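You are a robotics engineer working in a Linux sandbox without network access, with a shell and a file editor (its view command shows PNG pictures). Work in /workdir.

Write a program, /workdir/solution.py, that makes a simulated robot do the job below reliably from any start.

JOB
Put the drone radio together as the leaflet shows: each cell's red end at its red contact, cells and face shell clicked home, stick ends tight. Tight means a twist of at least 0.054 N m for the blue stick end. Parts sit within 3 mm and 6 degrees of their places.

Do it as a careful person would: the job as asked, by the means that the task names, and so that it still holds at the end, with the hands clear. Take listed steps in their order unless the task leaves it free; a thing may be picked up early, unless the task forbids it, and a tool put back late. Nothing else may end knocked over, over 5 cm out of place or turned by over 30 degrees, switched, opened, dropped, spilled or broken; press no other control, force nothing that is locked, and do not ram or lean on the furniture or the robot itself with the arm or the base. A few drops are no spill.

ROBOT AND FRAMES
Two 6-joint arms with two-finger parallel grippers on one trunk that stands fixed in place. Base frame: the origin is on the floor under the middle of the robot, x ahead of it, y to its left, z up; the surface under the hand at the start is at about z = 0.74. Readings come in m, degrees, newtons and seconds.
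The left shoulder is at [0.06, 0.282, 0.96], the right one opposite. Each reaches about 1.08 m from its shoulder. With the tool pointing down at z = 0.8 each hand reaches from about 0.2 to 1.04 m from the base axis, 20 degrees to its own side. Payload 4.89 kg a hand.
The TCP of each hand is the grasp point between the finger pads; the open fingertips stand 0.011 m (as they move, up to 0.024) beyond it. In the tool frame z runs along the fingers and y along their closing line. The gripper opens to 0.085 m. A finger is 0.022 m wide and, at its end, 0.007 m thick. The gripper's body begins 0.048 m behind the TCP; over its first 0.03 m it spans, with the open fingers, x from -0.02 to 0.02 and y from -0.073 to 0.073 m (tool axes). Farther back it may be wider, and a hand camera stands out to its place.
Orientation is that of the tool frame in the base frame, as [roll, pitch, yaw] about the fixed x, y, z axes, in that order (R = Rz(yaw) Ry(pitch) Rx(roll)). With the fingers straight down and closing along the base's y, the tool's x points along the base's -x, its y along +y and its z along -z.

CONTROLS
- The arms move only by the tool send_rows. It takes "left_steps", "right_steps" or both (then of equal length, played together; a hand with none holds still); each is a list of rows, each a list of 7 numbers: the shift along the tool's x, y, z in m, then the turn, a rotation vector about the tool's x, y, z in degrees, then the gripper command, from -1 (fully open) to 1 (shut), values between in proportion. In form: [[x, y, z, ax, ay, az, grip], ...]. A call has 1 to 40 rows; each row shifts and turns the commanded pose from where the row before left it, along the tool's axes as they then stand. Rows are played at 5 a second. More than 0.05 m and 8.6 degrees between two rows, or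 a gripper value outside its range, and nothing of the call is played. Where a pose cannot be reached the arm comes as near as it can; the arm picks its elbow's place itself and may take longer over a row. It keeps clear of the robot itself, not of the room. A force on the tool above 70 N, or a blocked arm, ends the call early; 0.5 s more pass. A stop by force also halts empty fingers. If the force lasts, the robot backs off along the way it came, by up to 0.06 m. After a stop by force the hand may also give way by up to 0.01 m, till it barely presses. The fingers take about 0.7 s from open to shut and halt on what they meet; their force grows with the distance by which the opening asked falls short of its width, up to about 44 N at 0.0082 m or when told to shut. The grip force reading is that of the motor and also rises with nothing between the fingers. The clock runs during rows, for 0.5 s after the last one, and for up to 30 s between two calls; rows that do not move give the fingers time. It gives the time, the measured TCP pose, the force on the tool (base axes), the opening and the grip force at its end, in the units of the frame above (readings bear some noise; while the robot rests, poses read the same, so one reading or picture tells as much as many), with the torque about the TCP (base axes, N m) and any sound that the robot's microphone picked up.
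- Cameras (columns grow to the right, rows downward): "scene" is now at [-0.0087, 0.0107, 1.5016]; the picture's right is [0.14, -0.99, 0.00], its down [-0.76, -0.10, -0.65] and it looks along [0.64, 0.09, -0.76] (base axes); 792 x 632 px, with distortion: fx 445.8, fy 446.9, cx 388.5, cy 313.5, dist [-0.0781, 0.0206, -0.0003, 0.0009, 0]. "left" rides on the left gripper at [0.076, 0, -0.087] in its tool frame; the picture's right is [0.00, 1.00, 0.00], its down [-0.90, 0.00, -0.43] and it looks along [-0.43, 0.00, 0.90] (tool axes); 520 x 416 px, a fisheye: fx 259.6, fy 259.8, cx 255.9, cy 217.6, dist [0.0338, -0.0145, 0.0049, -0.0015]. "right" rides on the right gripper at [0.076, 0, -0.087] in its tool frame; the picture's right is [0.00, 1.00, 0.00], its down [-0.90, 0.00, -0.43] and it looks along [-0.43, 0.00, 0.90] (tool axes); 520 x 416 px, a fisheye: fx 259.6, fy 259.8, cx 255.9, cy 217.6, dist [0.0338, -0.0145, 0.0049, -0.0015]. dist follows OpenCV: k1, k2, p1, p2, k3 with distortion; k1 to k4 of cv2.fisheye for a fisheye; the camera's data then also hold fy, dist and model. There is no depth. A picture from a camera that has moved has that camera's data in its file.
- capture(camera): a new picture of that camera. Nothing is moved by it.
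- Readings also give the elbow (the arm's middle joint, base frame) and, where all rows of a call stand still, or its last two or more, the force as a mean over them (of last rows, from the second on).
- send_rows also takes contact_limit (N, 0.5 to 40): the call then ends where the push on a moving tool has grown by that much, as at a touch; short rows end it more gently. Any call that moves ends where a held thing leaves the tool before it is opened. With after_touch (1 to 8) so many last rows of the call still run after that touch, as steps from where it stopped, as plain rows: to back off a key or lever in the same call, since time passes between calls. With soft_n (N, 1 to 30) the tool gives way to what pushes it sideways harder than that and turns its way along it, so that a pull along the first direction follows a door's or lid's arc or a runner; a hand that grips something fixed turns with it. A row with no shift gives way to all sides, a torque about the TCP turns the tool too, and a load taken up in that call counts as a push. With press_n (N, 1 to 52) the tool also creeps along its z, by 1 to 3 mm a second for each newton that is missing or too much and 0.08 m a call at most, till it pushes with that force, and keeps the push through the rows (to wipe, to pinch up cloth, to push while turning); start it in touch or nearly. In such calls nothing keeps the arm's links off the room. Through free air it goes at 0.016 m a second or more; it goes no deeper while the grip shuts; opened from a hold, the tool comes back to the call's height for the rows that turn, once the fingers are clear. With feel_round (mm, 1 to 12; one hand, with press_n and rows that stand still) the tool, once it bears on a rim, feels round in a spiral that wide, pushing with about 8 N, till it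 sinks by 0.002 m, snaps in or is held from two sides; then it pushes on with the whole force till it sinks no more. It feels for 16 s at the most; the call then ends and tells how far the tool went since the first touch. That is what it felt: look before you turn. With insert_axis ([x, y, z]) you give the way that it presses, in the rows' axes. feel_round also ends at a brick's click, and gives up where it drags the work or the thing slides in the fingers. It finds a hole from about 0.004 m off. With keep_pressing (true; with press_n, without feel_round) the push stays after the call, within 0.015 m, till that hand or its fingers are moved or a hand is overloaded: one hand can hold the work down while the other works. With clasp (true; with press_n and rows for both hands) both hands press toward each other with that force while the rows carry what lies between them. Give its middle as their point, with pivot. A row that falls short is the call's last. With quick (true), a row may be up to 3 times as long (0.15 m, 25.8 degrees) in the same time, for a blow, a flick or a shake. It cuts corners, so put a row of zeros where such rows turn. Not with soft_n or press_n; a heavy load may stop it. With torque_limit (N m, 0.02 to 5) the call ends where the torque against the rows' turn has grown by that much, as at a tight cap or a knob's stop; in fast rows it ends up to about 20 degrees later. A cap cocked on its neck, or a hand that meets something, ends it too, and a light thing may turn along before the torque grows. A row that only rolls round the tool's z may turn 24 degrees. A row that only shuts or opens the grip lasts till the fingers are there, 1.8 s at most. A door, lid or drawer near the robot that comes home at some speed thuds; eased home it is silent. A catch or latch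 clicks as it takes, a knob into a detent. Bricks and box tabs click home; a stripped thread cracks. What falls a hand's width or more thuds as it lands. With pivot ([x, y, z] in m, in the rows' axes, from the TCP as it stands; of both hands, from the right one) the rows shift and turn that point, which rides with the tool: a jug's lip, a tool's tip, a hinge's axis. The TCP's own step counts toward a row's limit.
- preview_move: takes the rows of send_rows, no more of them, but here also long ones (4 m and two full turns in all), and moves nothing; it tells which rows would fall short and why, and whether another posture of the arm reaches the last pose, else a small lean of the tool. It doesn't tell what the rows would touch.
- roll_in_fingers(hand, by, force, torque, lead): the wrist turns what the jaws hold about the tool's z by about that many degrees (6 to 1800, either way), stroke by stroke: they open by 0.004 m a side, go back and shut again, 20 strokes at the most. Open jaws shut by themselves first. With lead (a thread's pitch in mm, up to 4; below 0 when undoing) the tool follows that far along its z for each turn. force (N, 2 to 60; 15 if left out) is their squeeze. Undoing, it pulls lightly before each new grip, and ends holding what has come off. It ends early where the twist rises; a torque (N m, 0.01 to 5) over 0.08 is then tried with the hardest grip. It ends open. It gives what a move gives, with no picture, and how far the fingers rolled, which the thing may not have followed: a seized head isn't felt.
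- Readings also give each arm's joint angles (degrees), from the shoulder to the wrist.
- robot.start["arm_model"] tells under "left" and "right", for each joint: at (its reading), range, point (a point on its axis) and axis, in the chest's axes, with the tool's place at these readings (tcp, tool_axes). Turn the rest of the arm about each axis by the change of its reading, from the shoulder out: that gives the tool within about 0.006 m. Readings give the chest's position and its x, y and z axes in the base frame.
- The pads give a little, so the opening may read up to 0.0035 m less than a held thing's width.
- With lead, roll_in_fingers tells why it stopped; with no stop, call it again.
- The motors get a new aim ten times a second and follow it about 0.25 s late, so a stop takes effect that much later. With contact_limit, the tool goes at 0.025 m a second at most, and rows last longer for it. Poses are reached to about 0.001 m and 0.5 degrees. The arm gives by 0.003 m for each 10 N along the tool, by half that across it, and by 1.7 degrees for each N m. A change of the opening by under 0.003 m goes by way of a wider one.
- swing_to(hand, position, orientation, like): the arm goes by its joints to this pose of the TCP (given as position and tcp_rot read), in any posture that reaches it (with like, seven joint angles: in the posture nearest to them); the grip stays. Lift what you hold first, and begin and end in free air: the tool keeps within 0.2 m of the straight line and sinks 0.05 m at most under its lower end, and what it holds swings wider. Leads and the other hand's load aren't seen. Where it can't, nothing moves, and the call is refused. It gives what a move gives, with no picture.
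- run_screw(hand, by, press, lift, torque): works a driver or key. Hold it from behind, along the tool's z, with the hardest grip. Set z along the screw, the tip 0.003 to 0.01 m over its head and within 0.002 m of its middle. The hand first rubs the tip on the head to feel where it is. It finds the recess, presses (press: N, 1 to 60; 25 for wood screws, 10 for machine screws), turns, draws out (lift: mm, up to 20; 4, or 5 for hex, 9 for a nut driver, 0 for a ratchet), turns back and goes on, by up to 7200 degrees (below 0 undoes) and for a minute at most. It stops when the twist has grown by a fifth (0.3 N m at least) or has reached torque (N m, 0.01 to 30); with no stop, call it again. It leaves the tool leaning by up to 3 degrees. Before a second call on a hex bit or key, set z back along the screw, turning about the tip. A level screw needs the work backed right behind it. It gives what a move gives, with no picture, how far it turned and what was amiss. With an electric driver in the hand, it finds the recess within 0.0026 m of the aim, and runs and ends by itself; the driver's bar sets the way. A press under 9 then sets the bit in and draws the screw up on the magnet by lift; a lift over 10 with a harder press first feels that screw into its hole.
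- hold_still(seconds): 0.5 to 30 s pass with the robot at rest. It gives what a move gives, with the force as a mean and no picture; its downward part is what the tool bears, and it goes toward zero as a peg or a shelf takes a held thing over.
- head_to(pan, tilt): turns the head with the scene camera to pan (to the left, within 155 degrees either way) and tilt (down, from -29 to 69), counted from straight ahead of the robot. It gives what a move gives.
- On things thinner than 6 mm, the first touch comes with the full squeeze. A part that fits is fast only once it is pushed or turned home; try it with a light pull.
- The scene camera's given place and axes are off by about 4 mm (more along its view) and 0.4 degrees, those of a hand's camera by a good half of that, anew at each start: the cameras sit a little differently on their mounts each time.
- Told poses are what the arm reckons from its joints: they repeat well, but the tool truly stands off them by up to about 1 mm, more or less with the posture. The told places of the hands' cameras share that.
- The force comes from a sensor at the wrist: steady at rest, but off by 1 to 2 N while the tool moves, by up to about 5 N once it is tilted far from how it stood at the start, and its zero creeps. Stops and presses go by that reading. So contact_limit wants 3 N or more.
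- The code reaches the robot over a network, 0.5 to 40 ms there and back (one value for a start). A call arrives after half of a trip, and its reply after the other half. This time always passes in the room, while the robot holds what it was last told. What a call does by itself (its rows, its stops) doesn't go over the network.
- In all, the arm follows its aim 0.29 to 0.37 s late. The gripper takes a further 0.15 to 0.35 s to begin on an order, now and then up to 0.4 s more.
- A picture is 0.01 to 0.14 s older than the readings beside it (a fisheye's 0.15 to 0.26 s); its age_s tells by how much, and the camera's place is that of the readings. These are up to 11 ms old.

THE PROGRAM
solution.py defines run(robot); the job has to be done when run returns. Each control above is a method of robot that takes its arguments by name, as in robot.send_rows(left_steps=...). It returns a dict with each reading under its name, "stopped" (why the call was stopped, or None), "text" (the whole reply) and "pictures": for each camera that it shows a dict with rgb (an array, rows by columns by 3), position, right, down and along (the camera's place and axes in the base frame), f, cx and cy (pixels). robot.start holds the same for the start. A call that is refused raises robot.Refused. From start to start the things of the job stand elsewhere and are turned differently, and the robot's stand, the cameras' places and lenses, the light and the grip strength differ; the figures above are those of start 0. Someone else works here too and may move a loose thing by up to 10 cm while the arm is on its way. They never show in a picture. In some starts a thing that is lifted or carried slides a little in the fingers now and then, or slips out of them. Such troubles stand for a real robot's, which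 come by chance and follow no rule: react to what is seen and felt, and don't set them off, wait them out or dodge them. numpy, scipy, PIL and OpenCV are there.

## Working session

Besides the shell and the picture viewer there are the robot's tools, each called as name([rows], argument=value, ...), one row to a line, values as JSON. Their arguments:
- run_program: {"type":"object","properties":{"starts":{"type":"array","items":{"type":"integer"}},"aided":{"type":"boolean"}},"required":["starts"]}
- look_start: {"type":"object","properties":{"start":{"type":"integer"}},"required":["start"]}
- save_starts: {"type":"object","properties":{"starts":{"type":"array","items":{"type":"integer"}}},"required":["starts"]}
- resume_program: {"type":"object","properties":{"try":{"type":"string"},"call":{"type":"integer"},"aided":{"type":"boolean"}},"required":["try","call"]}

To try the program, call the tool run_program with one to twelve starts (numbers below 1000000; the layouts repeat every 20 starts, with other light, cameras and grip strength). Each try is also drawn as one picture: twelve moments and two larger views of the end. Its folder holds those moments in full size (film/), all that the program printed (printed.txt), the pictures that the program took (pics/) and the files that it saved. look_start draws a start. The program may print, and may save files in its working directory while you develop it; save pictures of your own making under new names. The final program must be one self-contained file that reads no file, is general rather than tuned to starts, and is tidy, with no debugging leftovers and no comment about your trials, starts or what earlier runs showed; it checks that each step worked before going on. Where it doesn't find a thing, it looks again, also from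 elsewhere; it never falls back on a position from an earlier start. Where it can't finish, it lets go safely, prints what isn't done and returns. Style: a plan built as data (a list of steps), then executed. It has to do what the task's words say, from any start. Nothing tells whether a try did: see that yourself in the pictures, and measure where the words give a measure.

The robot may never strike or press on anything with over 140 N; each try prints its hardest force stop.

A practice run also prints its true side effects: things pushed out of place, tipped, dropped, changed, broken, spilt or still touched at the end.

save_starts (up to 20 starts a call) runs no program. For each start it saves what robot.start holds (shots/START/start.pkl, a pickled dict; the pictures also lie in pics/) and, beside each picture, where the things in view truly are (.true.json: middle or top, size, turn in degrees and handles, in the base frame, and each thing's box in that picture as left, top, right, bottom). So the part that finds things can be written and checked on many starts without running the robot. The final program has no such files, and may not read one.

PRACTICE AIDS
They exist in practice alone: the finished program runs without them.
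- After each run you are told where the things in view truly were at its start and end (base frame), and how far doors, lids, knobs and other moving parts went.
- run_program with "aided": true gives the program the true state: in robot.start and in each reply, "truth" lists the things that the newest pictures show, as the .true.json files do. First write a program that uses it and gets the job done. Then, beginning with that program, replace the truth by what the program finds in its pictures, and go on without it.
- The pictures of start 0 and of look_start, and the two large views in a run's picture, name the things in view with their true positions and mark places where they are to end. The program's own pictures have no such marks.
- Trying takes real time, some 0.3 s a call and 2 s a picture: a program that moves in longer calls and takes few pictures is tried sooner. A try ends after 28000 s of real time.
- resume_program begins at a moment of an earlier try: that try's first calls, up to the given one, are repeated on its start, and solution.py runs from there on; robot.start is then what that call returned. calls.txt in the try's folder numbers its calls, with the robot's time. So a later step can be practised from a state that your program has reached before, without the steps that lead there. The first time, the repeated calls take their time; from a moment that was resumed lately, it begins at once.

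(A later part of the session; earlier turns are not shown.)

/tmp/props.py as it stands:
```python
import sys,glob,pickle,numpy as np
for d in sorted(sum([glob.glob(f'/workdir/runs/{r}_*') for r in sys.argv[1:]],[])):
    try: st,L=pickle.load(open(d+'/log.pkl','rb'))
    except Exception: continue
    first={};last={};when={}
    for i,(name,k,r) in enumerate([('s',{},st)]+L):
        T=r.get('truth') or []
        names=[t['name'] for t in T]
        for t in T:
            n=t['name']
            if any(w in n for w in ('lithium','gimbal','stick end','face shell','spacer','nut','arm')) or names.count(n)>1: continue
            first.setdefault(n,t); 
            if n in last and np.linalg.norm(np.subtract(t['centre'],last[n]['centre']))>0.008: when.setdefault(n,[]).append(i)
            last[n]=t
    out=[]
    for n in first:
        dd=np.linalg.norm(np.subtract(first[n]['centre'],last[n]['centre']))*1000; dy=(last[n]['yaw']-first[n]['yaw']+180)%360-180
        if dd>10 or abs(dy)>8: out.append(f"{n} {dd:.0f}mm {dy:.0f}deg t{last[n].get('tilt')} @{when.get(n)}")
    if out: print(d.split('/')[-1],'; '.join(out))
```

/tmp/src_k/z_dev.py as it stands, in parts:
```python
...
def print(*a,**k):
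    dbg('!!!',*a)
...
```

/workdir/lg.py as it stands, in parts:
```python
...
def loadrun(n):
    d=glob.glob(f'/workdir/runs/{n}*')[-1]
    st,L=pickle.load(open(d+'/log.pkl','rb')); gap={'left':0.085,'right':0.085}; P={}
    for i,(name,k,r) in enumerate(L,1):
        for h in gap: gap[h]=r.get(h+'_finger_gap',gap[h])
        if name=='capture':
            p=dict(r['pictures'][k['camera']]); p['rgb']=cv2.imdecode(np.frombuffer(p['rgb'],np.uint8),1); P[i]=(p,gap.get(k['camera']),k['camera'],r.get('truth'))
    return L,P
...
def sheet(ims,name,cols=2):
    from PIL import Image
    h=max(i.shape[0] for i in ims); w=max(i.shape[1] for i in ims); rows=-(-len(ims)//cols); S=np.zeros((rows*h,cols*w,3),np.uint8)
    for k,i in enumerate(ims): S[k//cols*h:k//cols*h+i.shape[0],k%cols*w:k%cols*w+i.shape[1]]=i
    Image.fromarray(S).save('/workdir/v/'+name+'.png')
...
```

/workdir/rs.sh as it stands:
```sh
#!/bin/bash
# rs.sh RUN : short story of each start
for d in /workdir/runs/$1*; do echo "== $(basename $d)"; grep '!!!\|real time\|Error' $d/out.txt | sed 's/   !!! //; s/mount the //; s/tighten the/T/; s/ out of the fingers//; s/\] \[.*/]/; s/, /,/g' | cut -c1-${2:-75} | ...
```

run_program(starts=[539,542,543,544,545,546,547,548], aided=true)

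```text
start 539: the program ran to its end; ended at 1193 s after 488 calls; force stops 0; side effects: none; picture: runs/042_start539/film.png
truly, at the start (base frame, m): radio back shell middle [0.622, 0.12, 0.751], turned -83.0 degrees; stick gimbal middle [0.426, 0.009, 0.762], turned -49.0 degrees; stick gimbal middle [0.54, -0.149, 0.762], turned 156.0 degrees; lithium cell middle [0.449, 0.301, 0.751], turned 30.0 degrees; lithium cell middle [0.467, 0.189, 0.757], turned -64.0 degrees; radio face shell middle [0.599, 0.334, 0.757], turned -90.0 degrees; blue stick end middle [0.406, -0.097, 0.749], turned -109.0 degrees; blue stick end middle [0.709, -0.145, 0.749], turned -5.0 degrees; radio leaflet middle [0.83, 0.139, 0.873], turned -89.0 degrees; red plug middle [0.52, -0.222, 0.746], turned 180.0 degrees; blue plug middle [0.465, -0.267, 0.746], turned 180.0 degrees; yellow plug middle [0.575, -0.28, 0.746], turned 180.0 degrees; green plug middle [0.41, -0.23, 0.746], turned 180.0 degrees; peg block middle [0.57, -0.085, 0.747], turned -90.0 degrees; cell rest middle [0.444, 0.235, 0.749], turned -64.0 degrees; purple spacer middle [0.638, 0.561, 0.763], turned -90.0 degrees
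truly, at the end (base frame, m): radio back shell middle [0.622, 0.121, 0.751], turned -83.0 degrees; stick gimbal middle [0.627, 0.17, 0.766], turned -84.0 degrees; stick gimbal middle [0.639, 0.075, 0.766], turned -174.0 degrees; radio face shell middle [0.611, 0.12, 0.771], turned -83.0 degrees; blue stick end middle [0.627, 0.17, 0.79], turned 157.0 degrees; blue stick end middle [0.639, 0.075, 0.79], turned -130.0 degrees; purple spacer middle [0.488, 0.561, 0.763], turned -90.0 degrees; brass thumb nut middle [0.488, 0.609, 0.753], turned -90.0 degrees; purple spacer middle [0.538, 0.561, 0.763], turned -90.0 degrees; brass thumb nut middle [0.538, 0.609, 0.753], turned -90.0 degrees; orange motor arm middle [0.483, 0.724, 0.757], turned -90.0 degrees; purple spacer middle [0.588, 0.561, 0.763], turned -90.0 degrees; brass thumb nut middle [0.588, 0.609, 0.753], turned -90.0 degrees; peg board middle [0.588, 0.585, 0.747], turned -90.0 degrees; silver motor arm middle [0.548, 0.724, 0.757], turned -90.0 degrees; purple spacer middle [0.638, 0.561, 0.763], turned -90.0 degrees

start 542: the program ran to its end; ended at 1340 s after 564 calls; force stops 0; side effects: none; picture: runs/042_start542/film.png
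truly, at the start (base frame, m): radio back shell middle [0.668, 0.097, 0.751], turned -104.0 degrees; stick gimbal middle [0.517, -0.169, 0.762], turned 140.0 degrees; stick gimbal middle [0.54, -0.022, 0.762], turned 74.0 degrees; lithium cell middle [0.495, 0.238, 0.751], turned 177.0 degrees; lithium cell middle [0.478, -0.013, 0.749], turned 87.0 degrees; radio face shell middle [0.631, 0.301, 0.757], turned -2.0 degrees; blue stick end middle [0.607, -0.213, 0.749], turned 62.0 degrees; blue stick end middle [0.782, -0.136, 0.749], turned 36.0 degrees; radio leaflet middle [0.893, 0.152, 0.873], turned -96.0 degrees; yellow plug middle [0.625, -0.28, 0.746], turned 180.0 degrees; red plug middle [0.57, -0.222, 0.746], turned 180.0 degrees; purple spacer middle [0.688, 0.561, 0.763], turned -90.0 degrees; purple spacer middle [0.638, 0.561, 0.763], turned -90.0 degrees; purple spacer middle [0.588, 0.561, 0.763], turned -90.0 degrees; blue plug middle [0.515, -0.267, 0.746], turned 180.0 degrees; peg block middle [0.62, -0.085, 0.747], turned -90.0 degrees
truly, at the end (base frame, m): radio back shell middle [0.665, 0.099, 0.751], turned -102.0 degrees; stick gimbal middle [0.666, 0.049, 0.766], turned 167.0 degrees; stick gimbal middle [0.686, 0.143, 0.766], turned 77.0 degrees; radio face shell middle [0.654, 0.101, 0.771], turned -102.0 degrees; blue stick end middle [0.686, 0.143, 0.79], turned -56.0 degrees; blue stick end middle [0.666, 0.049, 0.79], turned -39.0 degrees; purple spacer middle [0.538, 0.561, 0.763], turned -90.0 degrees; brass thumb nut middle [0.538, 0.609, 0.753], turned -90.0 degrees; purple spacer middle [0.588, 0.561, 0.763], turned -90.0 degrees; brass thumb nut middle [0.588, 0.609, 0.753], turned -90.0 degrees; orange motor arm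 middle [0.533, 0.724, 0.757], turned -90.0 degrees; purple spacer middle [0.638, 0.561, 0.763], turned -90.0 degrees; brass thumb nut middle [0.638, 0.609, 0.753], turned -90.0 degrees; peg board middle [0.638, 0.585, 0.747], turned -90.0 degrees

start 543: the program ran to its end; ended at 1463 s after 552 calls; force stops 0; side effects: none; picture: runs/042_start543/film.png
truly, at the start (base frame, m): radio back shell middle [0.701, 0.036, 0.751], turned -65.0 degrees; stick gimbal middle [0.557, -0.155, 0.762], turned -48.0 degrees; stick gimbal middle [0.863, -0.214, 0.762], turned 35.0 degrees; lithium cell middle [0.53, 0.243, 0.749], turned 16.0 degrees; lithium cell middle [0.509, -0.026, 0.751], turned -14.0 degrees; radio face shell middle [0.717, 0.283, 0.757], turned -73.0 degrees; blue stick end middle [0.669, -0.137, 0.749], turned 3.0 degrees; blue stick end middle [0.735, -0.121, 0.749], turned -105.0 degrees; cell rest middle [0.536, 0.019, 0.749], turned -86.0 degrees; green plug middle [0.51, -0.33, 0.746], turned 180.0 degrees; radio leaflet middle [0.937, 0.06, 0.873], turned -88.0 degrees; red plug middle [0.62, -0.322, 0.746], turned 180.0 degrees; blue plug middle [0.565, -0.367, 0.746], turned 180.0 degrees; peg block middle [0.67, -0.185, 0.747], turned -90.0 degrees; purple spacer middle [0.638, 0.461, 0.763], turned -90.0 degrees; purple spacer middle [0.688, 0.461, 0.763], turned -90.0 degrees
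truly, at the end (base frame, m): radio back shell middle [0.703, 0.033, 0.751], turned -65.0 degrees; stick gimbal middle [0.693, 0.081, 0.766], turned -65.0 degrees; stick gimbal middle [0.602, -0.111, 0.76], turned 45.0 degrees; lithium cell middle [0.648, 0.051, 0.757], turned -64.0 degrees; lithium cell middle [0.682, -0.021, 0.757], turned -65.0 degrees; radio face shell middle [0.717, 0.283, 0.757], turned -73.0 degrees; blue stick end middle [0.669, -0.137, 0.749], turned 3.0 degrees; blue stick end middle [0.735, -0.121, 0.749], turned -105.0 degrees; purple spacer middle [0.588, 0.461, 0.763], turned -90.0 degrees; brass thumb nut middle [0.588, 0.509, 0.753], turned -90.0 degrees; orange motor arm middle [0.583, 0.624, 0.757], turned -90.0 degrees; green plug middle [0.51, -0.33, 0.746], turned 180.0 degrees; blue plug middle [0.565, -0.367, 0.746], turned 180.0 degrees; purple spacer middle [0.638, 0.461, 0.763], turned -90.0 degrees; brass thumb nut middle [0.638, 0.509, 0.753], turned -90.0 degrees; silver motor arm middle [0.648, 0.624, 0.757], turned -90.0 degrees

start 544: the program ran to its end; ended at 1605 s after 663 calls; force stops 0; side effects: none; picture: runs/042_start544/film.png
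truly, at the start (base frame, m): radio back shell middle [0.723, 0.15, 0.751], turned -67.0 degrees; stick gimbal middle [0.588, 0.033, 0.762], turned -93.0 degrees; stick gimbal middle [0.726, -0.14, 0.762], turned 170.0 degrees; lithium cell middle [0.522, 0.398, 0.749], turned -94.0 degrees; lithium cell middle [0.512, 0.125, 0.751], turned -7.0 degrees; radio face shell middle [0.667, 0.379, 0.757], turned -118.0 degrees; blue stick end middle [0.537, -0.071, 0.749], turned -32.0 degrees; blue stick end middle [0.707, -0.01, 0.749], turned -124.0 degrees; red plug middle [0.62, -0.172, 0.746], turned 180.0 degrees; yellow plug middle [0.675, -0.23, 0.746], turned 180.0 degrees; cell rest middle [0.563, 0.171, 0.749], turned -108.0 degrees; blue plug middle [0.565, -0.217, 0.746], turned 180.0 degrees; green plug middle [0.51, -0.18, 0.746], turned 180.0 degrees; peg block middle [0.67, -0.035, 0.747], turned -90.0 degrees; purple spacer middle [0.588, 0.611, 0.763], turned -90.0 degrees; purple spacer middle [0.638, 0.611, 0.763], turned -90.0 degrees
truly, at the end (base frame, m): radio back shell middle [0.727, 0.148, 0.751], turned -66.0 degrees; stick gimbal middle [0.718, 0.196, 0.766], turned -67.0 degrees; stick gimbal middle [0.756, 0.109, 0.766], turned -157.0 degrees; radio face shell middle [0.717, 0.144, 0.771], turned -66.0 degrees; blue stick end middle [0.718, 0.196, 0.79], turned 62.0 degrees; blue stick end middle [0.756, 0.109, 0.79], turned -11.0 degrees; purple spacer middle [0.588, 0.611, 0.763], turned -90.0 degrees; brass thumb nut middle [0.588, 0.659, 0.753], turned -90.0 degrees; purple spacer middle [0.638, 0.611, 0.763], turned -90.0 degrees

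start 545: the program ran to its end; ended at 1267 s after 518 calls; force stops 0; side effects: none; picture: runs/042_start545/film.png
truly, at the start (base frame, m): radio back shell middle [0.624, 0.055, 0.751], turned -117.0 degrees; stick gimbal middle [0.694, -0.179, 0.762], turned -12.0 degrees; stick gimbal middle [0.476, -0.161, 0.762], turned 177.0 degrees; lithium cell middle [0.412, 0.26, 0.749], turned 176.0 degrees; lithium cell middle [0.466, -0.059, 0.749], turned -57.0 degrees; radio face shell middle [0.578, 0.359, 0.757], turned 101.0 degrees; blue stick end middle [0.589, -0.154, 0.759], turned 63.0 degrees; blue stick end middle [0.674, -0.125, 0.749], turned 30.0 degrees; red plug middle [0.52, -0.272, 0.746], turned 180.0 degrees; yellow plug middle [0.575, -0.33, 0.746], turned 180.0 degrees; blue plug middle [0.465, -0.317, 0.746], turned 180.0 degrees; peg block middle [0.554, -0.148, 0.747], turned -83.0 degrees; green plug middle [0.41, -0.28, 0.746], turned 180.0 degrees; radio leaflet middle [0.865, 0.072, 0.873], turned -85.0 degrees; purple spacer middle [0.638, 0.511, 0.763], turned -90.0 degrees; purple spacer middle [0.588, 0.511, 0.763], turned -90.0 degrees
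truly, at the end (base frame, m): radio back shell middle [0.625, 0.054, 0.751], turned -118.0 degrees; stick gimbal middle [0.658, 0.091, 0.766], turned -29.0 degrees; stick gimbal middle [0.612, 0.006, 0.766], turned 151.0 degrees; radio face shell middle [0.615, 0.059, 0.771], turned -119.0 degrees; blue stick end middle [0.612, 0.006, 0.79], turned 109.0 degrees; blue stick end middle [0.658, 0.091, 0.79], turned 35.0 degrees; purple spacer middle [0.488, 0.511, 0.763], turned -90.0 degrees; brass thumb nut middle [0.488, 0.559, 0.753], turned -90.0 degrees; purple spacer middle [0.538, 0.511, 0.763], turned -90.0 degrees; brass thumb nut middle [0.538, 0.559, 0.753], turned -90.0 degrees; orange motor arm middle [0.483, 0.674, 0.757], turned -90.0 degrees; purple spacer middle [0.588, 0.511, 0.763], turned -90.0 degrees; brass thumb nut middle [0.588, 0.559, 0.753], turned -90.0 degrees; silver motor arm middle [0.548, 0.674, 0.757], turned -90.0 degrees; blue plug middle [0.465, -0.317, 0.746], turned 180.0 degrees; peg board middle [0.588, 0.535, 0.747], turned -90.0 degrees

start 546: the program ran to its end; ended at 1362 s after 564 calls; force stops 0; side effects: none; picture: runs/042_start546/film.png
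truly, at the start (base frame, m): radio back shell middle [0.729, 0.092, 0.751], turned 8.0 degrees; stick gimbal middle [0.547, -0.089, 0.762], turned -13.0 degrees; stick gimbal middle [0.759, -0.032, 0.762], turned -179.0 degrees; lithium cell middle [0.561, 0.2, 0.749], turned -48.0 degrees; lithium cell middle [0.548, -0.008, 0.757], turned -90.0 degrees; radio face shell middle [0.748, 0.368, 0.757], turned 76.0 degrees; blue stick end middle [0.647, -0.058, 0.749], turned -101.0 degrees; blue stick end middle [0.617, -0.136, 0.749], turned -79.0 degrees; green plug middle [0.56, -0.28, 0.746], turned 180.0 degrees; blue plug middle [0.615, -0.317, 0.746], turned 180.0 degrees; red plug middle [0.67, -0.272, 0.746], turned 180.0 degrees; purple spacer middle [0.638, 0.511, 0.763], turned -90.0 degrees; purple spacer middle [0.688, 0.511, 0.763], turned -90.0 degrees; purple spacer middle [0.738, 0.511, 0.763], turned -90.0 degrees; yellow plug middle [0.725, -0.33, 0.746], turned 180.0 degrees; brass thumb nut middle [0.638, 0.559, 0.753], turned -90.0 degrees
truly, at the end (base frame, m): radio back shell middle [0.739, 0.091, 0.751], turned 6.0 degrees; stick gimbal middle [0.69, 0.097, 0.766], turned -175.0 degrees; stick gimbal middle [0.785, 0.107, 0.766], turned -84.0 degrees; radio face shell middle [0.74, 0.08, 0.771], turned 6.0 degrees; blue stick end middle [0.785, 0.107, 0.79], turned -19.0 degrees; blue stick end middle [0.69, 0.097, 0.79], turned 68.0 degrees; purple spacer middle [0.638, 0.511, 0.763], turned -90.0 degrees; brass thumb nut middle [0.638, 0.559, 0.753], turned -90.0 degrees

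start 547: the program ran to its end; ended at 1232 s after 476 calls; force stops 0; side effects: rc rest was pushed out of place; picture: runs/042_start547/film.png
truly, at the start (base frame, m): radio back shell middle [0.579, 0.168, 0.751], turned -94.0 degrees; stick gimbal middle [0.425, -0.01, 0.762], turned -31.0 degrees; stick gimbal middle [0.42, -0.157, 0.762], turned 13.0 degrees; lithium cell middle [0.423, 0.291, 0.749], turned -89.0 degrees; lithium cell middle [0.414, 0.066, 0.751], turned -177.0 degrees; radio face shell middle [0.599, 0.419, 0.757], turned 79.0 degrees; blue stick end middle [0.537, 0.051, 0.749], turned -145.0 degrees; blue stick end middle [0.538, -0.045, 0.749], turned 34.0 degrees; cell rest middle [0.455, 0.125, 0.749], turned -93.0 degrees; peg block middle [0.57, -0.085, 0.747], turned -90.0 degrees; red plug middle [0.52, -0.222, 0.746], turned 180.0 degrees; yellow plug middle [0.575, -0.28, 0.746], turned 180.0 degrees; blue plug middle [0.465, -0.267, 0.746], turned 180.0 degrees; green plug middle [0.41, -0.23, 0.746], turned 180.0 degrees; purple spacer middle [0.538, 0.561, 0.763], turned -90.0 degrees; purple spacer middle [0.488, 0.561, 0.763], turned -90.0 degrees
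truly, at the end (base frame, m): radio back shell middle [0.579, 0.168, 0.751], turned -94.0 degrees; stick gimbal middle [0.594, 0.216, 0.766], turned -95.0 degrees; stick gimbal middle [0.588, 0.12, 0.766], turned -95.0 degrees; radio face shell middle [0.569, 0.169, 0.771], turned -94.0 degrees; blue stick end middle [0.594, 0.216, 0.79], turned -140.0 degrees; blue stick end middle [0.588, 0.12, 0.79], turned 35.0 degrees; purple spacer middle [0.488, 0.561, 0.763], turned -90.0 degrees; brass thumb nut middle [0.488, 0.609, 0.753], turned -90.0 degrees; purple spacer middle [0.538, 0.561, 0.763], turned -90.0 degrees; brass thumb nut middle [0.538, 0.609, 0.753], turned -90.0 degrees; orange motor arm middle [0.483, 0.724, 0.757], turned -90.0 degrees; purple spacer middle [0.588, 0.561, 0.763], turned -90.0 degrees; brass thumb nut middle [0.588, 0.609, 0.753], turned -90.0 degrees; peg board middle [0.588, 0.585, 0.747], turned -90.0 degrees; silver motor arm middle [0.548, 0.724, 0.757], turned -90.0 degrees; purple spacer middle [0.638, 0.561, 0.763], turned -90.0 degrees

start 548: the program ran to its end; ended at 1320 s after 537 calls; force stops 0; side effects: none; picture: runs/042_start548/film.png
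truly, at the start (base frame, m): radio back shell middle [0.612, 0.104, 0.751], turned -85.0 degrees; stick gimbal middle [0.612, -0.203, 0.762], turned -30.0 degrees; stick gimbal middle [0.506, -0.195, 0.762], turned -74.0 degrees; lithium cell middle [0.455, 0.085, 0.757], turned 72.0 degrees; lithium cell middle [0.46, -0.038, 0.749], turned 79.0 degrees; radio face shell middle [0.542, 0.372, 0.757], turned -122.0 degrees; blue stick end middle [0.641, -0.055, 0.749], turned -178.0 degrees; blue stick end middle [0.584, -0.088, 0.749], turned 169.0 degrees; radio leaflet middle [0.843, 0.081, 0.873], turned -102.0 degrees; yellow plug middle [0.575, -0.33, 0.746], turned 180.0 degrees; red plug middle [0.52, -0.272, 0.746], turned 180.0 degrees; peg block middle [0.57, -0.135, 0.747], turned -90.0 degrees; wiring chart middle [0.89, -0.5, 0.923], turned -90.0 degrees; blue plug middle [0.465, -0.317, 0.746], turned 180.0 degrees; purple spacer middle [0.638, 0.511, 0.763], turned -90.0 degrees; purple spacer middle [0.588, 0.511, 0.763], turned -90.0 degrees
truly, at the end (base frame, m): radio back shell middle [0.613, 0.105, 0.751], turned -87.0 degrees; stick gimbal middle [0.622, 0.154, 0.766], turned 2.0 degrees; stick gimbal middle [0.627, 0.058, 0.766], turned -178.0 degrees; radio face shell middle [0.602, 0.105, 0.771], turned -87.0 degrees; blue stick end middle [0.622, 0.154, 0.79], turned 42.0 degrees; blue stick end middle [0.627, 0.058, 0.79], turned 175.0 degrees; purple spacer middle [0.488, 0.511, 0.763], turned -90.0 degrees; brass thumb nut middle [0.488, 0.559, 0.753], turned -90.0 degrees; purple spacer middle [0.538, 0.511, 0.763], turned -90.0 degrees; brass thumb nut middle [0.538, 0.559, 0.753], turned -90.0 degrees; orange motor arm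 middle [0.483, 0.674, 0.757], turned -90.0 degrees; purple spacer middle [0.588, 0.511, 0.763], turned -90.0 degrees; brass thumb nut middle [0.588, 0.559, 0.753], turned -90.0 degrees; silver motor arm middle [0.548, 0.674, 0.757], turned -90.0 degrees; blue plug middle [0.465, -0.317, 0.746], turned 180.0 degrees; peg board middle [0.588, 0.535, 0.747], turned -90.0 degrees
```

```bash
cd /workdir; ./rs.sh 042_start543 90; ./rs.sh 042_start547 90; python /tmp/props.py 042 2>&1 | cut -c1-200; grep -n 'open<shut<pick\|grasp \[\|!!!' runs/042_start543/out.txt | tail -62 | cut -c1-150 | head -40
```

```text
== 042_start543
DROP right cell [37. 23.] -8 [717.9,4.0,815.6]|right cell: the cell slipped|DROP left cell [ 7. -8.] 0 [654.3,45.2,814.5]|left cell: the cell slipped|DROP left gimbal [13.  1.] 0 [705.7,82.5,806.4]|left gimbal: the gimbal slipped|DROP right gimbal [ 42. -17.] 0 [776.3,-22.6,804.7]|right gimbal: the gimbal slipped|right gimbal: the left arm was stopped: out of reach|18 right gimbal: the gimbal has to be taken afresh|Not done: right gimbal,mount the face shell,mount the right stick end,T right stick end,mo|real time 1962 cpu 597|
== 042_start547
DROP right cell [-19.   5.] 0 [515.9,135.9,813.5]|right cell: the cell slipped|DROP left cell [ 2. -1.] 0 [543.1,208.5,814.8]|left cell: the cell slipped|DROP left gimbal [-3.  3.] -28 [591.5,217.9,805.1]|left gimbal: the gimbal slipped|left gimbal: the fingers missed the gimbal|DROP right gimbal [-59.  -8.] 0 [529.8,111.2,805.3]|right gimbal: the gimbal slipped|right gimbal: the gimbal has to be taken afresh|DROP face shell [-48.  22.] 0 [521.0,191.2,805.7]|2 face shell: the face shell slipped|DROP right stick end [ -3. -43.] 35 [585.6,77.4,805.2]|right stick end: the stick end slipped|right stick end: the stick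 end has to be taken afresh|DROP left stick end [-7. 34.] 4 [586.8,249.7,805.5]|left stick end: the stick end slipped|The radio is together.|real time 1676 cpu 286|
042_start546 radio back shell 10mm -2deg t0 @None
042_start547 cell rest 67mm 30deg t0 @[37]
239:   grasp [707.0, 82.3, 782.8] [154.0, 0.7, 179.4] h26 [40. 54.  6.]
247:#141 t312 open<shut<pick [1] l p[707.2,82.1,782.6] r[-179.2,0.2,-154.2] F[-0.22,0.13,0.5] Tz0.01 g40.0/36 
296:   grasp [863.9, -214.8, 771.6] [145.0, -0.0, -180.0] h35 [40. 54.  6.]
304:#175 t379 open<shut<pick [1] r p[863.8,-214.7,771.9] r[-179.8,-0.2,-144.7] F[0.05,0.17,1.1] Tz-0.02 g40.0/36 
306:   !!! DROP right gimbal [ 42. -17.] 0 [776.3, -22.6, 804.7] [25.6, -0.2, 0.4]
309:   !!! mount the right gimbal: the gimbal slipped out of the fingers
344:   !!! mount the right gimbal: the left arm was stopped: out of reach
399:   grasp [789.2, -48.1, 775.2] [-122.3, 0.9, -179.5] h-58 [40. 54.  6.]
407:#223 t540 open<shut<pick [1] l p[789.5,-49.0,774.9] r[179.2,-0.2,121.9] F[-0.99,0.43,1.13] Tz-0.01 g40.0/36 
408:   !!! mount the right gimbal: the gimbal has to be taken afresh
440:   grasp [602.8, -110.6, 774.9] [-134.7, -10.0, -168.7] h-44 [40. 54.  6.]
448:#242 t596 open<shut<pick [1] l p[602.3,-110.0,774.7] r[179.3,-15.2,135.6] F[-0.52,-0.15,1.06] Tz-0.04 g40.3/35 
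449:   !!! mount the right gimbal: the gimbal has to be taken afresh
481:   grasp [600.1, -108.5, 775.3] [-134.4, -9.9, -168.7] h-45 [40. 54.  6.]
489:#261 t649 open<shut<pick [1] l p[601.4,-108.3,775.4] r[179.2,-14.7,135.3] F[-0.68,0.16,0.89] Tz-0.02 g40.0/35 
490:   !!! mount the right gimbal: the gimbal has to be taken afresh
522:   grasp [600.3, -107.6, 774.2] [-134.9, -10.4, -169.1] h-44 [40. 54.  6.]
530:#280 t700 open<shut<pick [1] l p[600.8,-107.9,774.4] r[179.3,-15.0,136.2] F[-0.57,-0.44,1.04] Tz-0.03 g40.0/36 
531:   !!! mount the right gimbal: the gimbal has to be taken afresh
563:   grasp [600.0, -107.5, 776.0] [-134.6, -10.0, -168.7] h-44 [40. 54.  6.]
571:#299 t754 open<shut<pick [1] l p[600.2,-108.1,776.5] r[179.0,-14.9,135.7] F[-0.6,0.09,0.7] Tz-0.02 g40.0/35 
572:   !!! mount the right gimbal: the gimbal has to be taken afresh
604:   grasp [599.5, -107.6, 775.9] [-134.8, -10.1, -168.9] h-44 [40. 54.  6.]
612:#318 t807 open<shut<pick [1] l p[600.9,-108.4,775.6] r[179.0,-15.0,136.0] F[-0.72,0.17,1.23] Tz-0.03 g40.0/36 
613:   !!! mount the right gimbal: the gimbal has to be taken afresh
645:   grasp [600.1, -108.1, 775.3] [-134.9, -10.0, -168.7] h-44 [40. 54.  6.]
653:#337 t860 open<shut<pick [1] l p[600.8,-107.4,775.6] r[179.0,-15.0,135.6] F[-0.76,0.23,1.16] Tz-0.01 g40.0/35 
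654:   !!! mount the right gimbal: the gimbal has to be taken afresh
686:   grasp [601.1, -107.9, 774.8] [-135.2, -10.2, -168.9] h-44 [40. 54.  6.]
694:#356 t913 open<shut<pick [1] l p[601.4,-107.3,775.2] r[179.1,-14.8,135.8] F[-0.76,0.26,0.62] Tz-0.04 g40.0/36 
695:   !!! mount the right gimbal: the gimbal has to be taken afresh
727:   grasp [600.8, -107.5, 774.7] [-134.7, -10.0, -168.7] h-44 [40. 54.  6.]
735:#375 t967 open<shut<pick [1] l p[601.6,-108.4,774.1] r[179.1,-15.3,135.7] F[-0.8,0.13,0.46] Tz-0.02 g40.0/36 
736:   !!! mount the right gimbal: the gimbal has to be taken afresh
768:   grasp [600.0, -107.4, 774.7] [-134.8, -10.2, -168.9] h-44 [40. 54.  6.]
776:#394 t1018 open<shut<pick [1] l p[599.7,-108.3,774.6] r[179.4,-15.0,135.3] F[0.1,-0.36,1.04] Tz-0.03 g40.0/36 
777:   !!! mount the right gimbal: the gimbal has to be taken afresh
809:   grasp [601.1, -108.8, 773.8] [-135.2, -10.2, -169.0] h-44 [40. 54.  6.]
817:#413 t1069 open<shut<pick [1] l p[601.2,-109.3,773.7] r[179.3,-15.0,136.1] F[-0.63,0.26,0.86] Tz-0.02 g40.0/36 
818:   !!! mount the right gimbal: the gimbal has to be taken afresh
```

```bash
cd /workdir; sed -n 336,346p runs/042_start543/out.txt | cut -c1-260; sed -n 385,500p runs/042_start543/out.txt | sed 's/^   T .*t0 gimbal\(.*\) m cell.* m cell.*/ T \1/' | cut -c1-190 | uniq
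```

```text
   fit rate gimbal 2 [736.0, -18.5, 796.6] [0.83, -0.048, -0.556] d [-5.6, 4.4, 2.9] 18.3deg q0.09
   fit rate gimbal 2 [766.4, -13.7, 781.4] [0.264, -0.429, -0.864] d [0.8, -1.3, 0.4] 17.2deg q0.16
   fit rate gimbal 2 [776.0, -45.7, 777.2] [0.348, 0.906, -0.24] d [14.5, -3.1, -6.4] 28.4deg q0.31
   fit rate gimbal 2 [763.1, -33.0, 797.5] [0.258, 0.531, -0.808] d [4.1, 0.2, 1.9] 17.4deg q0.31
#191 t438 move<travel<go [7] l p[804.6,-34.3,905.3] r[-179.9,0.1,180.0] F[-0.32,0.39,0.84] Tz-0.01 g84.8/0 
#192 capture left look<look_from<look_twice
   T  shell[703,33,751]y-65t0 gimbal[693,81,766]y-65t0 gimbal[793,-54,760]y31t90 m cell[648,51,757]y-64t171 m cell[682,-21,757]y-65t56  shell[717,283,757]y-73t0 ck end[669,-137,749]y3t0 ck end[735,-121,749]y-105t0
#193 t439 move<travel<go [6] l p[828.8,-60.4,904.6] r[-179.9,0.3,180.0] F[-0.3,0.9,0.7] Tz0.0 g84.8/0 left hand out of reach,approached as far as the arm can: row 2 (row 2: joint 3 at its end (1 is at the shoulder); short by 0.014 m and 0.0 degrees)
   !!! mount the right gimbal: the left arm was stopped: out of reach
#194 t442 move<travel<go [10] l p[699.4,30.5,845.2] r[-179.9,0.2,180.0] F[-0.28,0.42,0.53] Tz0.01 g84.8/0 
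#195 capture left look<look_from<look_twice
#216 t504 move<travel<go [6] l p[794.8,-54.8,845.1] r[179.8,0.0,179.9] F[-0.85,0.43,0.4] Tz0.0 g84.8/0 
#217 capture left look<look_from<look_twice
 T [793,-54,760]y31t90
   sight gimbal 2  0.04 [892, -72, 763]  ; 0.04 [795, -39, 763]  ; 0.01 [839, -31, 763] 
   sight gimbal 2 fallen 0.49 [794, -55, 758] [0.53, -0.84, -0.03] ; 0.35 [830, -58, 783] [-0.73, -0.02, -0.69] ; 0.11 [879, -67, 778] [0.09, 0.99, 0.07]
   fit rate gimbal 2 [782.0, -35.2, 758.8] [0.531, -0.847, -0.019] d [-1.6, -0.4, 0.2] 4.0deg q0.62
   fit rate gimbal 2 [782.0, -35.2, 758.8] [0.531, -0.847, -0.019] d [-3.4, -0.5, 2.1] 4.0deg q0.62
   fit rate gimbal 2 [782.0, -35.2, 758.8] [0.531, -0.847, -0.019] d [-3.2, -0.4, 1.4] 2.3deg q0.62
   fit rate gimbal 2 [781.9, -35.2, 758.8] [0.532, -0.847, -0.02] d [5.1, 8.0, 1.4] 27.9deg q0.62
   fit rate gimbal 2 [776.2, -51.6, 784.4] [0.594, 0.389, -0.704] d [-5.7, 3.0, 9.5] 32.8deg q0.27
   fit rate gimbal 2 [782.0, -35.2, 758.7] [0.531, -0.847, -0.019] d [-4.0, -0.4, 3.2] 2.3deg q0.62
   fit rate gimbal 2 [773.8, -48.8, 769.8] [0.777, 0.495, -0.389] d [-8.6, -0.3, 0.4] 38.0deg q0.24
   fit rate gimbal 2 [782.0, -35.2, 758.8] [0.531, -0.847, -0.019] d [-0.6, -0.4, 0.3] 4.0deg q0.62
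   fit rate gimbal 2 [781.5, -35.3, 759.0] [0.534, -0.845, -0.031] d [4.7, 3.9, 1.6] 27.8deg q0.69
   grasp [789.2, -48.1, 775.2] [-122.3, 0.9, -179.5] h-58 [40. 54.  6.]
#218 t531 move<travel<go [15] l p[788.4,-48.4,840.1] r[178.7,0.0,122.4] F[-0.7,0.52,0.65] Tz0.0 g84.8/0 
#219 capture left look<look_from<pick
 T [793,-54,760]y31t90
   fit rate gimbal 1 [781.9, -35.7, 759.0] [0.532, -0.846, -0.031] d [0.4, -0.4, -0.0] 0.1deg q0.75
#220 t533 open<pick<mount [1] l p[788.4,-48.4,840.1] r[178.7,0.0,122.4] F[-0.96,0.29,0.57] Tz0.01 g54.1/0 
#221 t534 move<pick<mount [5] l p[788.8,-49.6,825.0] r[179.2,-0.2,121.9] F[-0.54,0.58,0.46] Tz-0.02 g54.1/0 
#222 t538 feel<pick<mount [12,4] l p[789.4,-49.4,774.8] r[179.2,-0.2,121.9] F[-0.74,0.56,1.27] Tz0.01 g54.1/0 
#223 t540 open<shut<pick [1] l p[789.5,-49.0,774.9] r[179.2,-0.2,121.9] F[-0.99,0.43,1.13] Tz-0.01 g40.0/36 
   !!! mount the right gimbal: the gimbal has to be taken afresh
#224 t545 move<travel<go [21] l p[600.4,-107.7,801.1] r[-179.7,1.6,134.8] F[-0.23,0.0,0.31] Tz0.0 g40.0/35 
#225 t549 feel<set_down<free_hands [19,4] l p[600.3,-107.8,775.7] r[-179.7,1.6,134.8] F[-0.9,0.4,1.5] Tz-0.01 g40.0/36 stopped in row 15 (left hand): TOUCH
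#226 t550 open<let_go<release [1] l p[600.3,-107.8,775.7] r[-179.7,1.6,134.8] F[-0.64,0.52,0.52] Tz0.01 g47.6/0 
#227 t552 move<let_go<release [7] l p[599.4,-107.3,845.2] r[-179.7,1.6,134.8] F[-0.88,0.51,-0.01] Tz0.0 g48.1/0 
#228 t554 open<let_go<release [1] l p[599.4,-107.3,845.2] r[-179.7,1.6,134.8] F[-0.63,0.51,-0.22] Tz-0.01 g85.3/0 
#229 t557 move<travel<go [12] l p[697.7,29.0,845.3] r[179.6,0.2,-180.0] F[-0.62,0.5,0.57] Tz-0.03 g85.3/0 
#230 capture left look<look_from<look_twice
 T [604,-112,760]y45t90
#231 t559 move<travel<go [6] l p[732.7,-6.0,845.6] r[-179.9,0.2,-180.0] F[-0.29,0.5,0.45] Tz-0.01 g85.3/0 
#232 capture left look<look_from<look_twice
 T [604,-112,760]y45t90
   fit measure_radio back 2 [693.0, 28.0, 740.0] [-64.3, 0.0, 0.0] d [0.8, 0.2, 0.0] 0.1deg q0.74
   fit rate gimbal 2 [735.1, -6.5, 729.2] [-64.4, 2.4, 2.7] d [1.4, -0.8, -15.3] 3.7deg q0.17
   >>> right gimbal 0.0 [  1.3   0.9 -15.3] 3.7
#233 t563 move<travel<go [11] l p[570.8,-78.6,845.4] r[-179.9,-0.3,180.0] F[-0.61,0.28,-0.01] Tz-0.01 g85.3/0 
#234 capture left look<look_from<look_twice
 T [604,-112,760]y45t90
#235 t565 move<travel<go [6] l p[605.8,-114.0,845.0] r[179.9,0.0,179.9] F[-0.73,0.44,0.13] Tz-0.02 g85.3/0 
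#236 capture left look<look_from<look_twice
 T [604,-112,760]y45t90
   sight gimbal 2  0.03 [605, -103, 763] 
   sight gimbal 2 fallen 0.57 [605, -113, 759] [0.71, -0.7, -0.03] ; 0.02 [610, -131, 770] [-0.18, -0.98, 0.05] ; 0.00 [631, -143, 756] [0.02, 0.16, 0.99]
   fit rate gimbal 2 [589.2, -96.9, 759.2] [0.714, -0.7, -0.025] d [-0.6, 0.5, -0.1] 1.9deg q0.78
   fit rate gimbal 2 [589.2, -96.9, 759.1] [0.714, -0.7, -0.025] d [-2.3, 0.4, 2.7] 1.9deg q0.78
   fit rate gimbal 2 [589.2, -96.9, 759.1] [0.714, -0.699, -0.026] d [1.3, 5.1, 2.7] 14.5deg q0.78
   fit rate gimbal 2 [589.2, -96.9, 759.1] [0.713, -0.7, -0.025] d [-7.0, -3.2, 2.6] 15.6deg q0.78
   fit rate gimbal 2 [589.4, -101.5, 781.7] [0.463, -0.407, -0.787] d [-7.9, 1.5, 7.8] 3.0deg q0.26
   fit rate gimbal 2 [589.2, -96.9, 759.1] [0.714, -0.7, -0.025] d [-3.1, 0.4, 4.5] 1.9deg q0.78
   fit rate gimbal 2 [589.2, -96.9, 759.1] [0.715, -0.699, -0.025] d [-0.3, 5.1, 6.3] 14.5deg q0.78
   fit rate gimbal 2 [589.2, -96.9, 759.1] [0.713, -0.7, -0.025] d [-7.8, -1.2, 4.5] 15.6deg q0.78
   fit rate gimbal 2 [594.2, -109.6, 760.3] [0.692, 0.429, -0.58] d [-6.5, -2.4, -0.8] 27.2deg q0.28
   grasp [602.8, -110.6, 774.9] [-134.7, -10.0, -168.7] h-44 [40. 54.  6.]
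#237 t588 move<travel<go [14] l p[614.7,-123.1,837.7] r[178.9,-14.9,135.7] F[-1.35,0.89,0.77] Tz-0.05 g85.3/0 
#238 capture left look<look_from<pick
 T [604,-112,760]y45t90
   fit rate gimbal 1 [589.3, -96.7, 759.1] [0.714, -0.7, -0.025] d [0.1, 0.2, -0.0] 0.0deg q0.64
#239 t589 open<pick<mount [1] l p[614.7,-123.1,837.7] r[178.9,-14.9,135.7] F[-1.42,0.63,0.56] Tz-0.05 g54.3/0 
#240 t591 move<pick<mount [5] l p[611.4,-119.9,822.7] r[179.2,-15.2,135.6] F[-0.48,0.5,0.87] Tz-0.02 g54.3/0 
#241 t594 feel<pick<mount [12,4] l p[602.3,-110.0,774.6] r[179.2,-15.2,135.6] F[-0.21,-0.16,1.09] Tz-0.03 g54.3/0 
#242 t596 open<shut<pick [1] l p[602.3,-110.0,774.7] r[179.3,-15.2,135.6] F[-0.52,-0.15,1.06] Tz-0.04 g40.3/35 
   !!! mount the right gimbal: the gimbal has to be taken afresh
#243 t599 move<travel<go [7] l p[599.4,-108.0,800.9] r[-180.0,-14.2,134.9] F[-0.68,0.3,0.13] Tz-0.03 g40.0/36 
#244 t603 feel<set_down<free_hands [19,4] l p[599.8,-107.9,775.3] r[-180.0,-14.2,134.9] F[-1.0,-0.1,1.8] Tz-0.03 g40.0/35 stopped in row 15 (left hand): TOUCH
#245 t604 open<let_go<release [1] l p[599.8,-107.9,775.3] r[-180.0,-14.2,134.9] F[-0.96,-0.04,1.11] Tz-0.01 g48.1/0 
#246 t606 move<let_go<release [7] l p[604.9,-112.9,845.2] r[-180.0,-14.2,134.9] F[-0.53,0.47,0.48] Tz-0.02 g48.1/0 
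#247 t607 open<let_go<release [1] l p[604.9,-112.9,845.2] r[-180.0,-14.2,134.9] F[-0.47,0.56,0.21] Tz-0.02 g84.8/0 
#248 t611 move<travel<go [14] l p[698.3,30.0,845.2] r[-179.7,0.0,-180.0] F[-0.44,0.15,0.37] Tz-0.02 g84.8/0 
#249 capture left look<look_from<look_twice
 T [602,-110,760]y44t90
#250 t613 move<travel<go [8] l p[733.5,-5.5,844.5] r[179.8,0.0,-180.0] F[-0.62,0.36,0.43] Tz-0.01 g84.8/0 
#251 capture left look<look_from<look_twice
 T [602,-110,760]y44t90
   fit measure_radio back 2 [693.0, 27.9, 740.0] [-64.3, 0.0, 0.0] d [-0.0, -0.2, -0.0] 0.0deg q0.74
   fit rate gimbal 2 [734.6, -6.9, 729.8] [-64.3, 2.4, 2.4] d [0.9, -1.0, -14.7] 3.4deg q0.15
   >>> right gimbal 0.0 [  1.3   0.4 -14.7] 3.4
#252 t617 move<travel<go [11] l p[568.9,-76.3,844.6] r[179.8,0.0,-180.0] F[-0.25,0.73,0.5] Tz-0.02 g84.8/0 
#253 capture left look<look_from<look_twice
 T [602,-110,760]y44t90
#254 t619 move<travel<go [7] l p[602.5,-111.3,844.6] r[179.8,0.0,-180.0] F[-0.69,0.57,0.43] Tz-0.02 g84.8/0 
#255 capture left look<look_from<look_twice
 T [602,-110,760]y44t90
   sight gimbal 2  0.05 [596, -103, 763] 
   sight gimbal 2 fallen 0.57 [603, -111, 759] [0.71, -0.7, -0.02] ; 0.02 [608, -129, 772] [-0.16, -0.99, 0.02] ; 0.00 [626, -141, 759] [-0.28, -0.03, 0.96]
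   fit rate gimbal 2 [586.5, -94.7, 759.6] [0.711, -0.703, -0.022] d [-0.3, 0.2, 0.2] 1.2deg q0.76
   fit rate gimbal 2 [586.5, -94.7, 759.5] [0.711, -0.703, -0.022] d [-2.1, 0.1, 2.9] 1.1deg q0.77
   fit rate gimbal 2 [586.5, -94.8, 759.6] [0.712, -0.702, -0.022] d [1.5, 4.9, 3.1] 14.7deg q0.76
   fit rate gimbal 2 [586.6, -94.7, 759.5] [0.711, -0.703, -0.022] d [-6.8, -3.5, 3.0] 15.4deg q0.77
   fit rate gimbal 2 [590.3, -109.5, 773.6] [0.641, -0.141, -0.754] d [0.2, 1.5, -0.3] 15.0deg q0.11
   fit rate gimbal 2 [586.5, -94.8, 759.5] [0.711, -0.703, -0.022] d [-2.9, 0.1, 4.7] 1.1deg q0.77
   fit rate gimbal 2 [586.5, -94.8, 759.6] [0.712, -0.702, -0.022] d [1.5, 4.9, 3.1] 14.7deg q0.76
   fit rate gimbal 2 [586.6, -94.7, 759.5] [0.711, -0.703, -0.022] d [-8.8, -3.5, 3.0] 15.4deg q0.77
   fit rate gimbal 2 [585.0, -103.9, 760.8] [0.945, 0.138, -0.295] d [-12.8, 1.0, -0.3] 33.9deg q0.34
   grasp [600.1, -108.5, 775.3] [-134.4, -9.9, -168.7] h-45 [40. 54.  6.]
#256 t641 move<travel<go [14] l p[611.1,-121.6,838.0] r[178.9,-15.1,135.4] F[-0.79,1.13,0.61] Tz-0.02 g84.8/0 
#257 capture left look<look_from<pick
 T [602,-110,760]y44t90
   fit rate gimbal 1 [587.0, -95.0, 759.5] [0.71, -0.704, -0.022] d [0.4, -0.3, -0.0] 0.1deg q0.64
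#258 t642 open<pick<mount [1] l p[611.1,-121.6,838.0] r[178.9,-15.1,135.4] F[-0.77,1.14,0.53] Tz-0.03 g54.1/0 
#259 t644 move<pick<mount [5] l p[609.0,-117.9,823.9] r[179.2,-14.7,135.3] F[-0.5,-0.04,0.82] Tz-0.02 g54.1/0 
#260 t647 feel<pick<mount [13,4] l p[601.4,-108.3,775.2] r[179.2,-14.7,135.3] F[-0.68,0.33,0.6] Tz-0.02 g54.1/0 
#261 t649 open<shut<pick [1] l p[601.4,-108.3,775.4] r[179.2,-14.7,135.3] F[-0.68,0.16,0.89] Tz-0.02 g40.0/35 
   !!! mount the right gimbal: the gimbal has to be taken afresh
#262 t652 move<travel<go [7] l p[599.7,-108.0,801.4] r[179.8,-13.1,135.1] F[-1.14,0.03,0.22] Tz-0.03 g40.0/36 
#263 t655 feel<set_down<free_hands [19,4] l p[600.1,-107.9,776.1] r[179.8,-13.1,135.1] F[-0.3,0.1,1.5] Tz-0.01 g40.0/36 stopped in row 16 (left hand): TOUCH
#264 t657 open<let_go<release [1] l p[600.1,-107.9,776.1] r[179.8,-13.1,135.1] F[-0.52,0.28,1.0] Tz-0.02 g47.6/0 
#265 t659 move<let_go<release [7] l p[605.3,-112.7,844.9] r[179.8,-13.1,135.1] F[-1.07,-0.07,0.3] Tz-0.05 g48.1/0 
#266 t660 open<let_go<release [1] l p[605.4,-112.7,844.9] r[179.8,-13.1,135.1] F[-0.8,-0.32,0.09] Tz-0.06 g85.3/0 
#267 t664 move<travel<go [14] l p[699.3,29.2,844.2] r[180.0,-0.3,179.9] F[-0.57,0.09,0.11] Tz-0.01 g85.3/0 
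#268 capture left look<look_from<look_twice
 T [601,-109,760]y45t90
#269 t666 move<travel<go [7] l p[733.8,-6.6,845.3] r[179.9,0.2,179.9] F[-0.17,0.42,0.3] Tz-0.04 g85.3/0 
#270 capture left look<look_from<look_twice
```

```bash
cd /workdir; grep -n '^#2[4-9] \|^#3[0-9] \|^#4[0-9] \|^#5[0-9] \|grasp\|!!!' runs/042_start547/out.txt | head -48 | cut -c1-170; python - <<'E'
from lg import *
L,P=loadrun('042_start547')
last=None
for i in sorted(P):
    for t in P[i][3] or []:
        if t['name']=='cell rest':
            c=(t['centre'],t['yaw'])
            if c!=last: print(i,c); last=c
ids=[i for i in sorted(P) if 24<i<60][:6]; print(ids)
sheet([P[i][0]['rgb'] for i in ids],'a',3)
E
```

```text
35:#24 t48 move<travel<go [17] l p[564.3,167.6,855.1] r[-179.9,0.2,179.9] F[-0.12,0.07,-0.36] Tz-0.01 g85.2/0 
36:#25 capture left look<look_from<calibrate
43:#26 t80 move<travel<go [11] l p[379.9,99.9,843.6] r[-179.9,0.2,179.9] F[0.09,-0.03,-0.16] Tz0.01 g85.2/0 
44:#27 capture left look<look_from<look_twice
46:#28 t83 move<travel<go [7] l p[414.3,64.0,844.9] r[179.6,0.1,-179.6] F[0.09,0.03,-0.16] Tz0.0 g85.2/0 
47:#29 capture left look<look_from<look_twice
50:   grasp [413.4, 65.7, 767.9] [176.8, 3.3, -179.8] h3 [18. 32.  4.]
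51:#30 t86 move<travel<go [5] l p[409.4,66.1,833.6] r[180.0,3.3,-177.0] F[0.29,0.06,0.15] Tz0.02 g85.2/0 
52:#31 capture left look<look_from<pick
55:#32 t88 open<pick<mount [1] l p[409.4,66.1,833.6] r[180.0,3.3,-177.0] F[0.29,0.31,0.03] Tz0.02 g31.6/0 
56:#33 t89 move<pick<mount [5] l p[410.8,65.3,817.5] r[-180.0,3.3,-176.5] F[0.26,0.11,0.24] Tz0.04 g31.6/0 
57:#34 t92 feel<pick<mount [12,4] l p[413.6,66.1,767.3] r[-180.0,3.3,-176.5] F[0.25,0.02,0.3] Tz0.02 g31.6/0 
58:#35 t94 open<shut<pick [1] l p[413.6,66.1,767.3] r[-180.0,3.3,-176.5] F[0.26,0.17,0.45] Tz0.01 g17.6/34 
59:#36 t98 move<travel<go [18] l p[515.9,136.2,830.0] r[-179.9,-0.1,-93.6] F[0.27,0.15,-0.43] Tz0.03 g17.6/34 
60:   !!! DROP right cell [-19.   5.] 0 [515.9, 135.9, 813.5] [-0.064, -0.998, 0.002]
61:#37 t100 _bring2<mount<carry_out [3] l p[515.9,136.2,830.1] r[-179.9,-0.1,-93.6] F[0.05,0.02,-0.23] Tz0.03 g27.2/0 
62:#38 t102 _bring2<mount<carry_out [5] l p[515.9,136.2,830.1] r[-179.9,-0.1,-93.6] F[0.12,0.05,0.0] Tz0.03 g0.0/26 
63:   !!! mount the right cell: the cell slipped out of the fingers
64:#39 t104 open<let_go<free_hands [1] l p[515.9,136.2,830.1] r[-179.9,-0.1,-93.6] F[0.15,0.0,0.21] Tz0.04 g8.0/0 
65:#40 t106 move<let_go<free_hands [6] l p[516.0,136.4,860.5] r[-179.9,-0.1,-93.6] F[0.07,0.23,-0.08] Tz0.02 g8.0/0 
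66:#41 t108 open<let_go<free_hands [1] l p[516.0,136.4,860.5] r[-179.9,-0.1,-93.6] F[0.31,0.18,-0.23] Tz0.02 g84.8/0 
67:#42 t112 move<travel<go [17] l p[500.0,165.9,844.1] r[-179.6,-0.2,-179.6] F[0.3,-0.17,0.13] Tz0.0 g84.8/0 
68:#43 capture left look<look_from<look_twice
70:#44 t114 move<travel<go [7] l p[535.1,130.9,845.3] r[179.8,0.2,179.9] F[-0.06,0.17,-0.06] Tz0.01 g84.8/0 
71:#45 capture left look<look_from<look_twice
76:#46 t117 move<travel<go [8] l p[480.4,170.9,844.7] r[179.7,0.2,-180.0] F[0.17,0.36,-0.05] Tz0.02 g84.8/0 
77:#47 capture left look<look_from<look_twice
79:#48 t119 move<travel<go [7] l p[515.8,136.3,845.6] r[-179.7,0.3,180.0] F[0.1,0.25,-0.1] Tz0.03 g84.8/0 
80:#49 capture left look<look_from<look_twice
83:#50 t123 move<travel<go [10] l p[384.9,180.8,905.2] r[180.0,-0.1,-180.0] F[0.17,0.34,0.1] Tz0.0 g84.8/0 
84:#51 capture left look<look_from<look_twice
86:#52 t125 move<travel<go [6] l p[418.9,146.7,904.9] r[180.0,-0.1,-180.0] F[0.23,0.2,0.08] Tz0.01 g84.8/0 
87:#53 capture left look<look_from<look_twice
90:   grasp [418.8, 145.8, 766.6] [91.7, 0.1, -176.2] h88 [18. 32.  4.]
91:#54 t130 move<travel<go [18] l p[418.9,142.2,831.7] r[-179.9,3.6,-91.4] F[0.29,0.02,0.63] Tz0.02 g84.8/0 
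92:#55 capture left look<look_from<pick
95:#56 t132 open<pick<mount [1] l p[418.9,142.2,831.7] r[-179.9,3.6,-91.4] F[0.4,0.12,0.64] Tz0.02 g31.6/0 
96:#57 t134 move<pick<mount [5] l p[418.5,142.7,816.4] r[-180.0,3.9,-93.2] F[0.45,0.12,0.4] Tz0.01 g31.6/0 
97:#58 t137 feel<pick<mount [12,4] l p[418.4,145.7,766.9] r[-180.0,3.9,-93.2] F[0.24,-0.02,0.83] Tz0.01 g31.6/0 
98:#59 t138 open<shut<pick [1] l p[418.4,145.6,765.8] r[-180.0,3.9,-93.2] F[0.54,0.15,0.77] Tz0.0 g17.6/34 
130:   grasp [422.9, 290.6, 766.3] [87.7, -0.0, -178.8] h92 [18. 32.  4.]
140:   !!! DROP left cell [ 2. -1.] 0 [543.1, 208.5, 814.8] [-0.06, -0.998, 0.001]
143:   !!! mount the left cell: the cell slipped out of the fingers
163:   grasp [541.7, 214.7, 780.3] [91.3, -0.3, 166.3] h89 [18. 32.  4.]
203:   grasp [425.3, -9.9, 771.6] [-149.8, 0.0, -180.0] h-30 [40. 54.  6.]
213:   !!! DROP left gimbal [-3.  3.] -28 [591.5, 217.9, 805.1] [58.5, 0.2, -0.3]
216:   !!! mount the left gimbal: the gimbal slipped out of the fingers
246:   grasp [591.3, 219.5, 783.6] [-176.6, -0.2, 179.8] h-3 [40. 54.  6.]
7 ([0.455, 0.125, 0.749], -93.0)
43 ([0.389, 0.116, 0.749], -63.0)
[25, 27, 29, 31, 43, 45]
```

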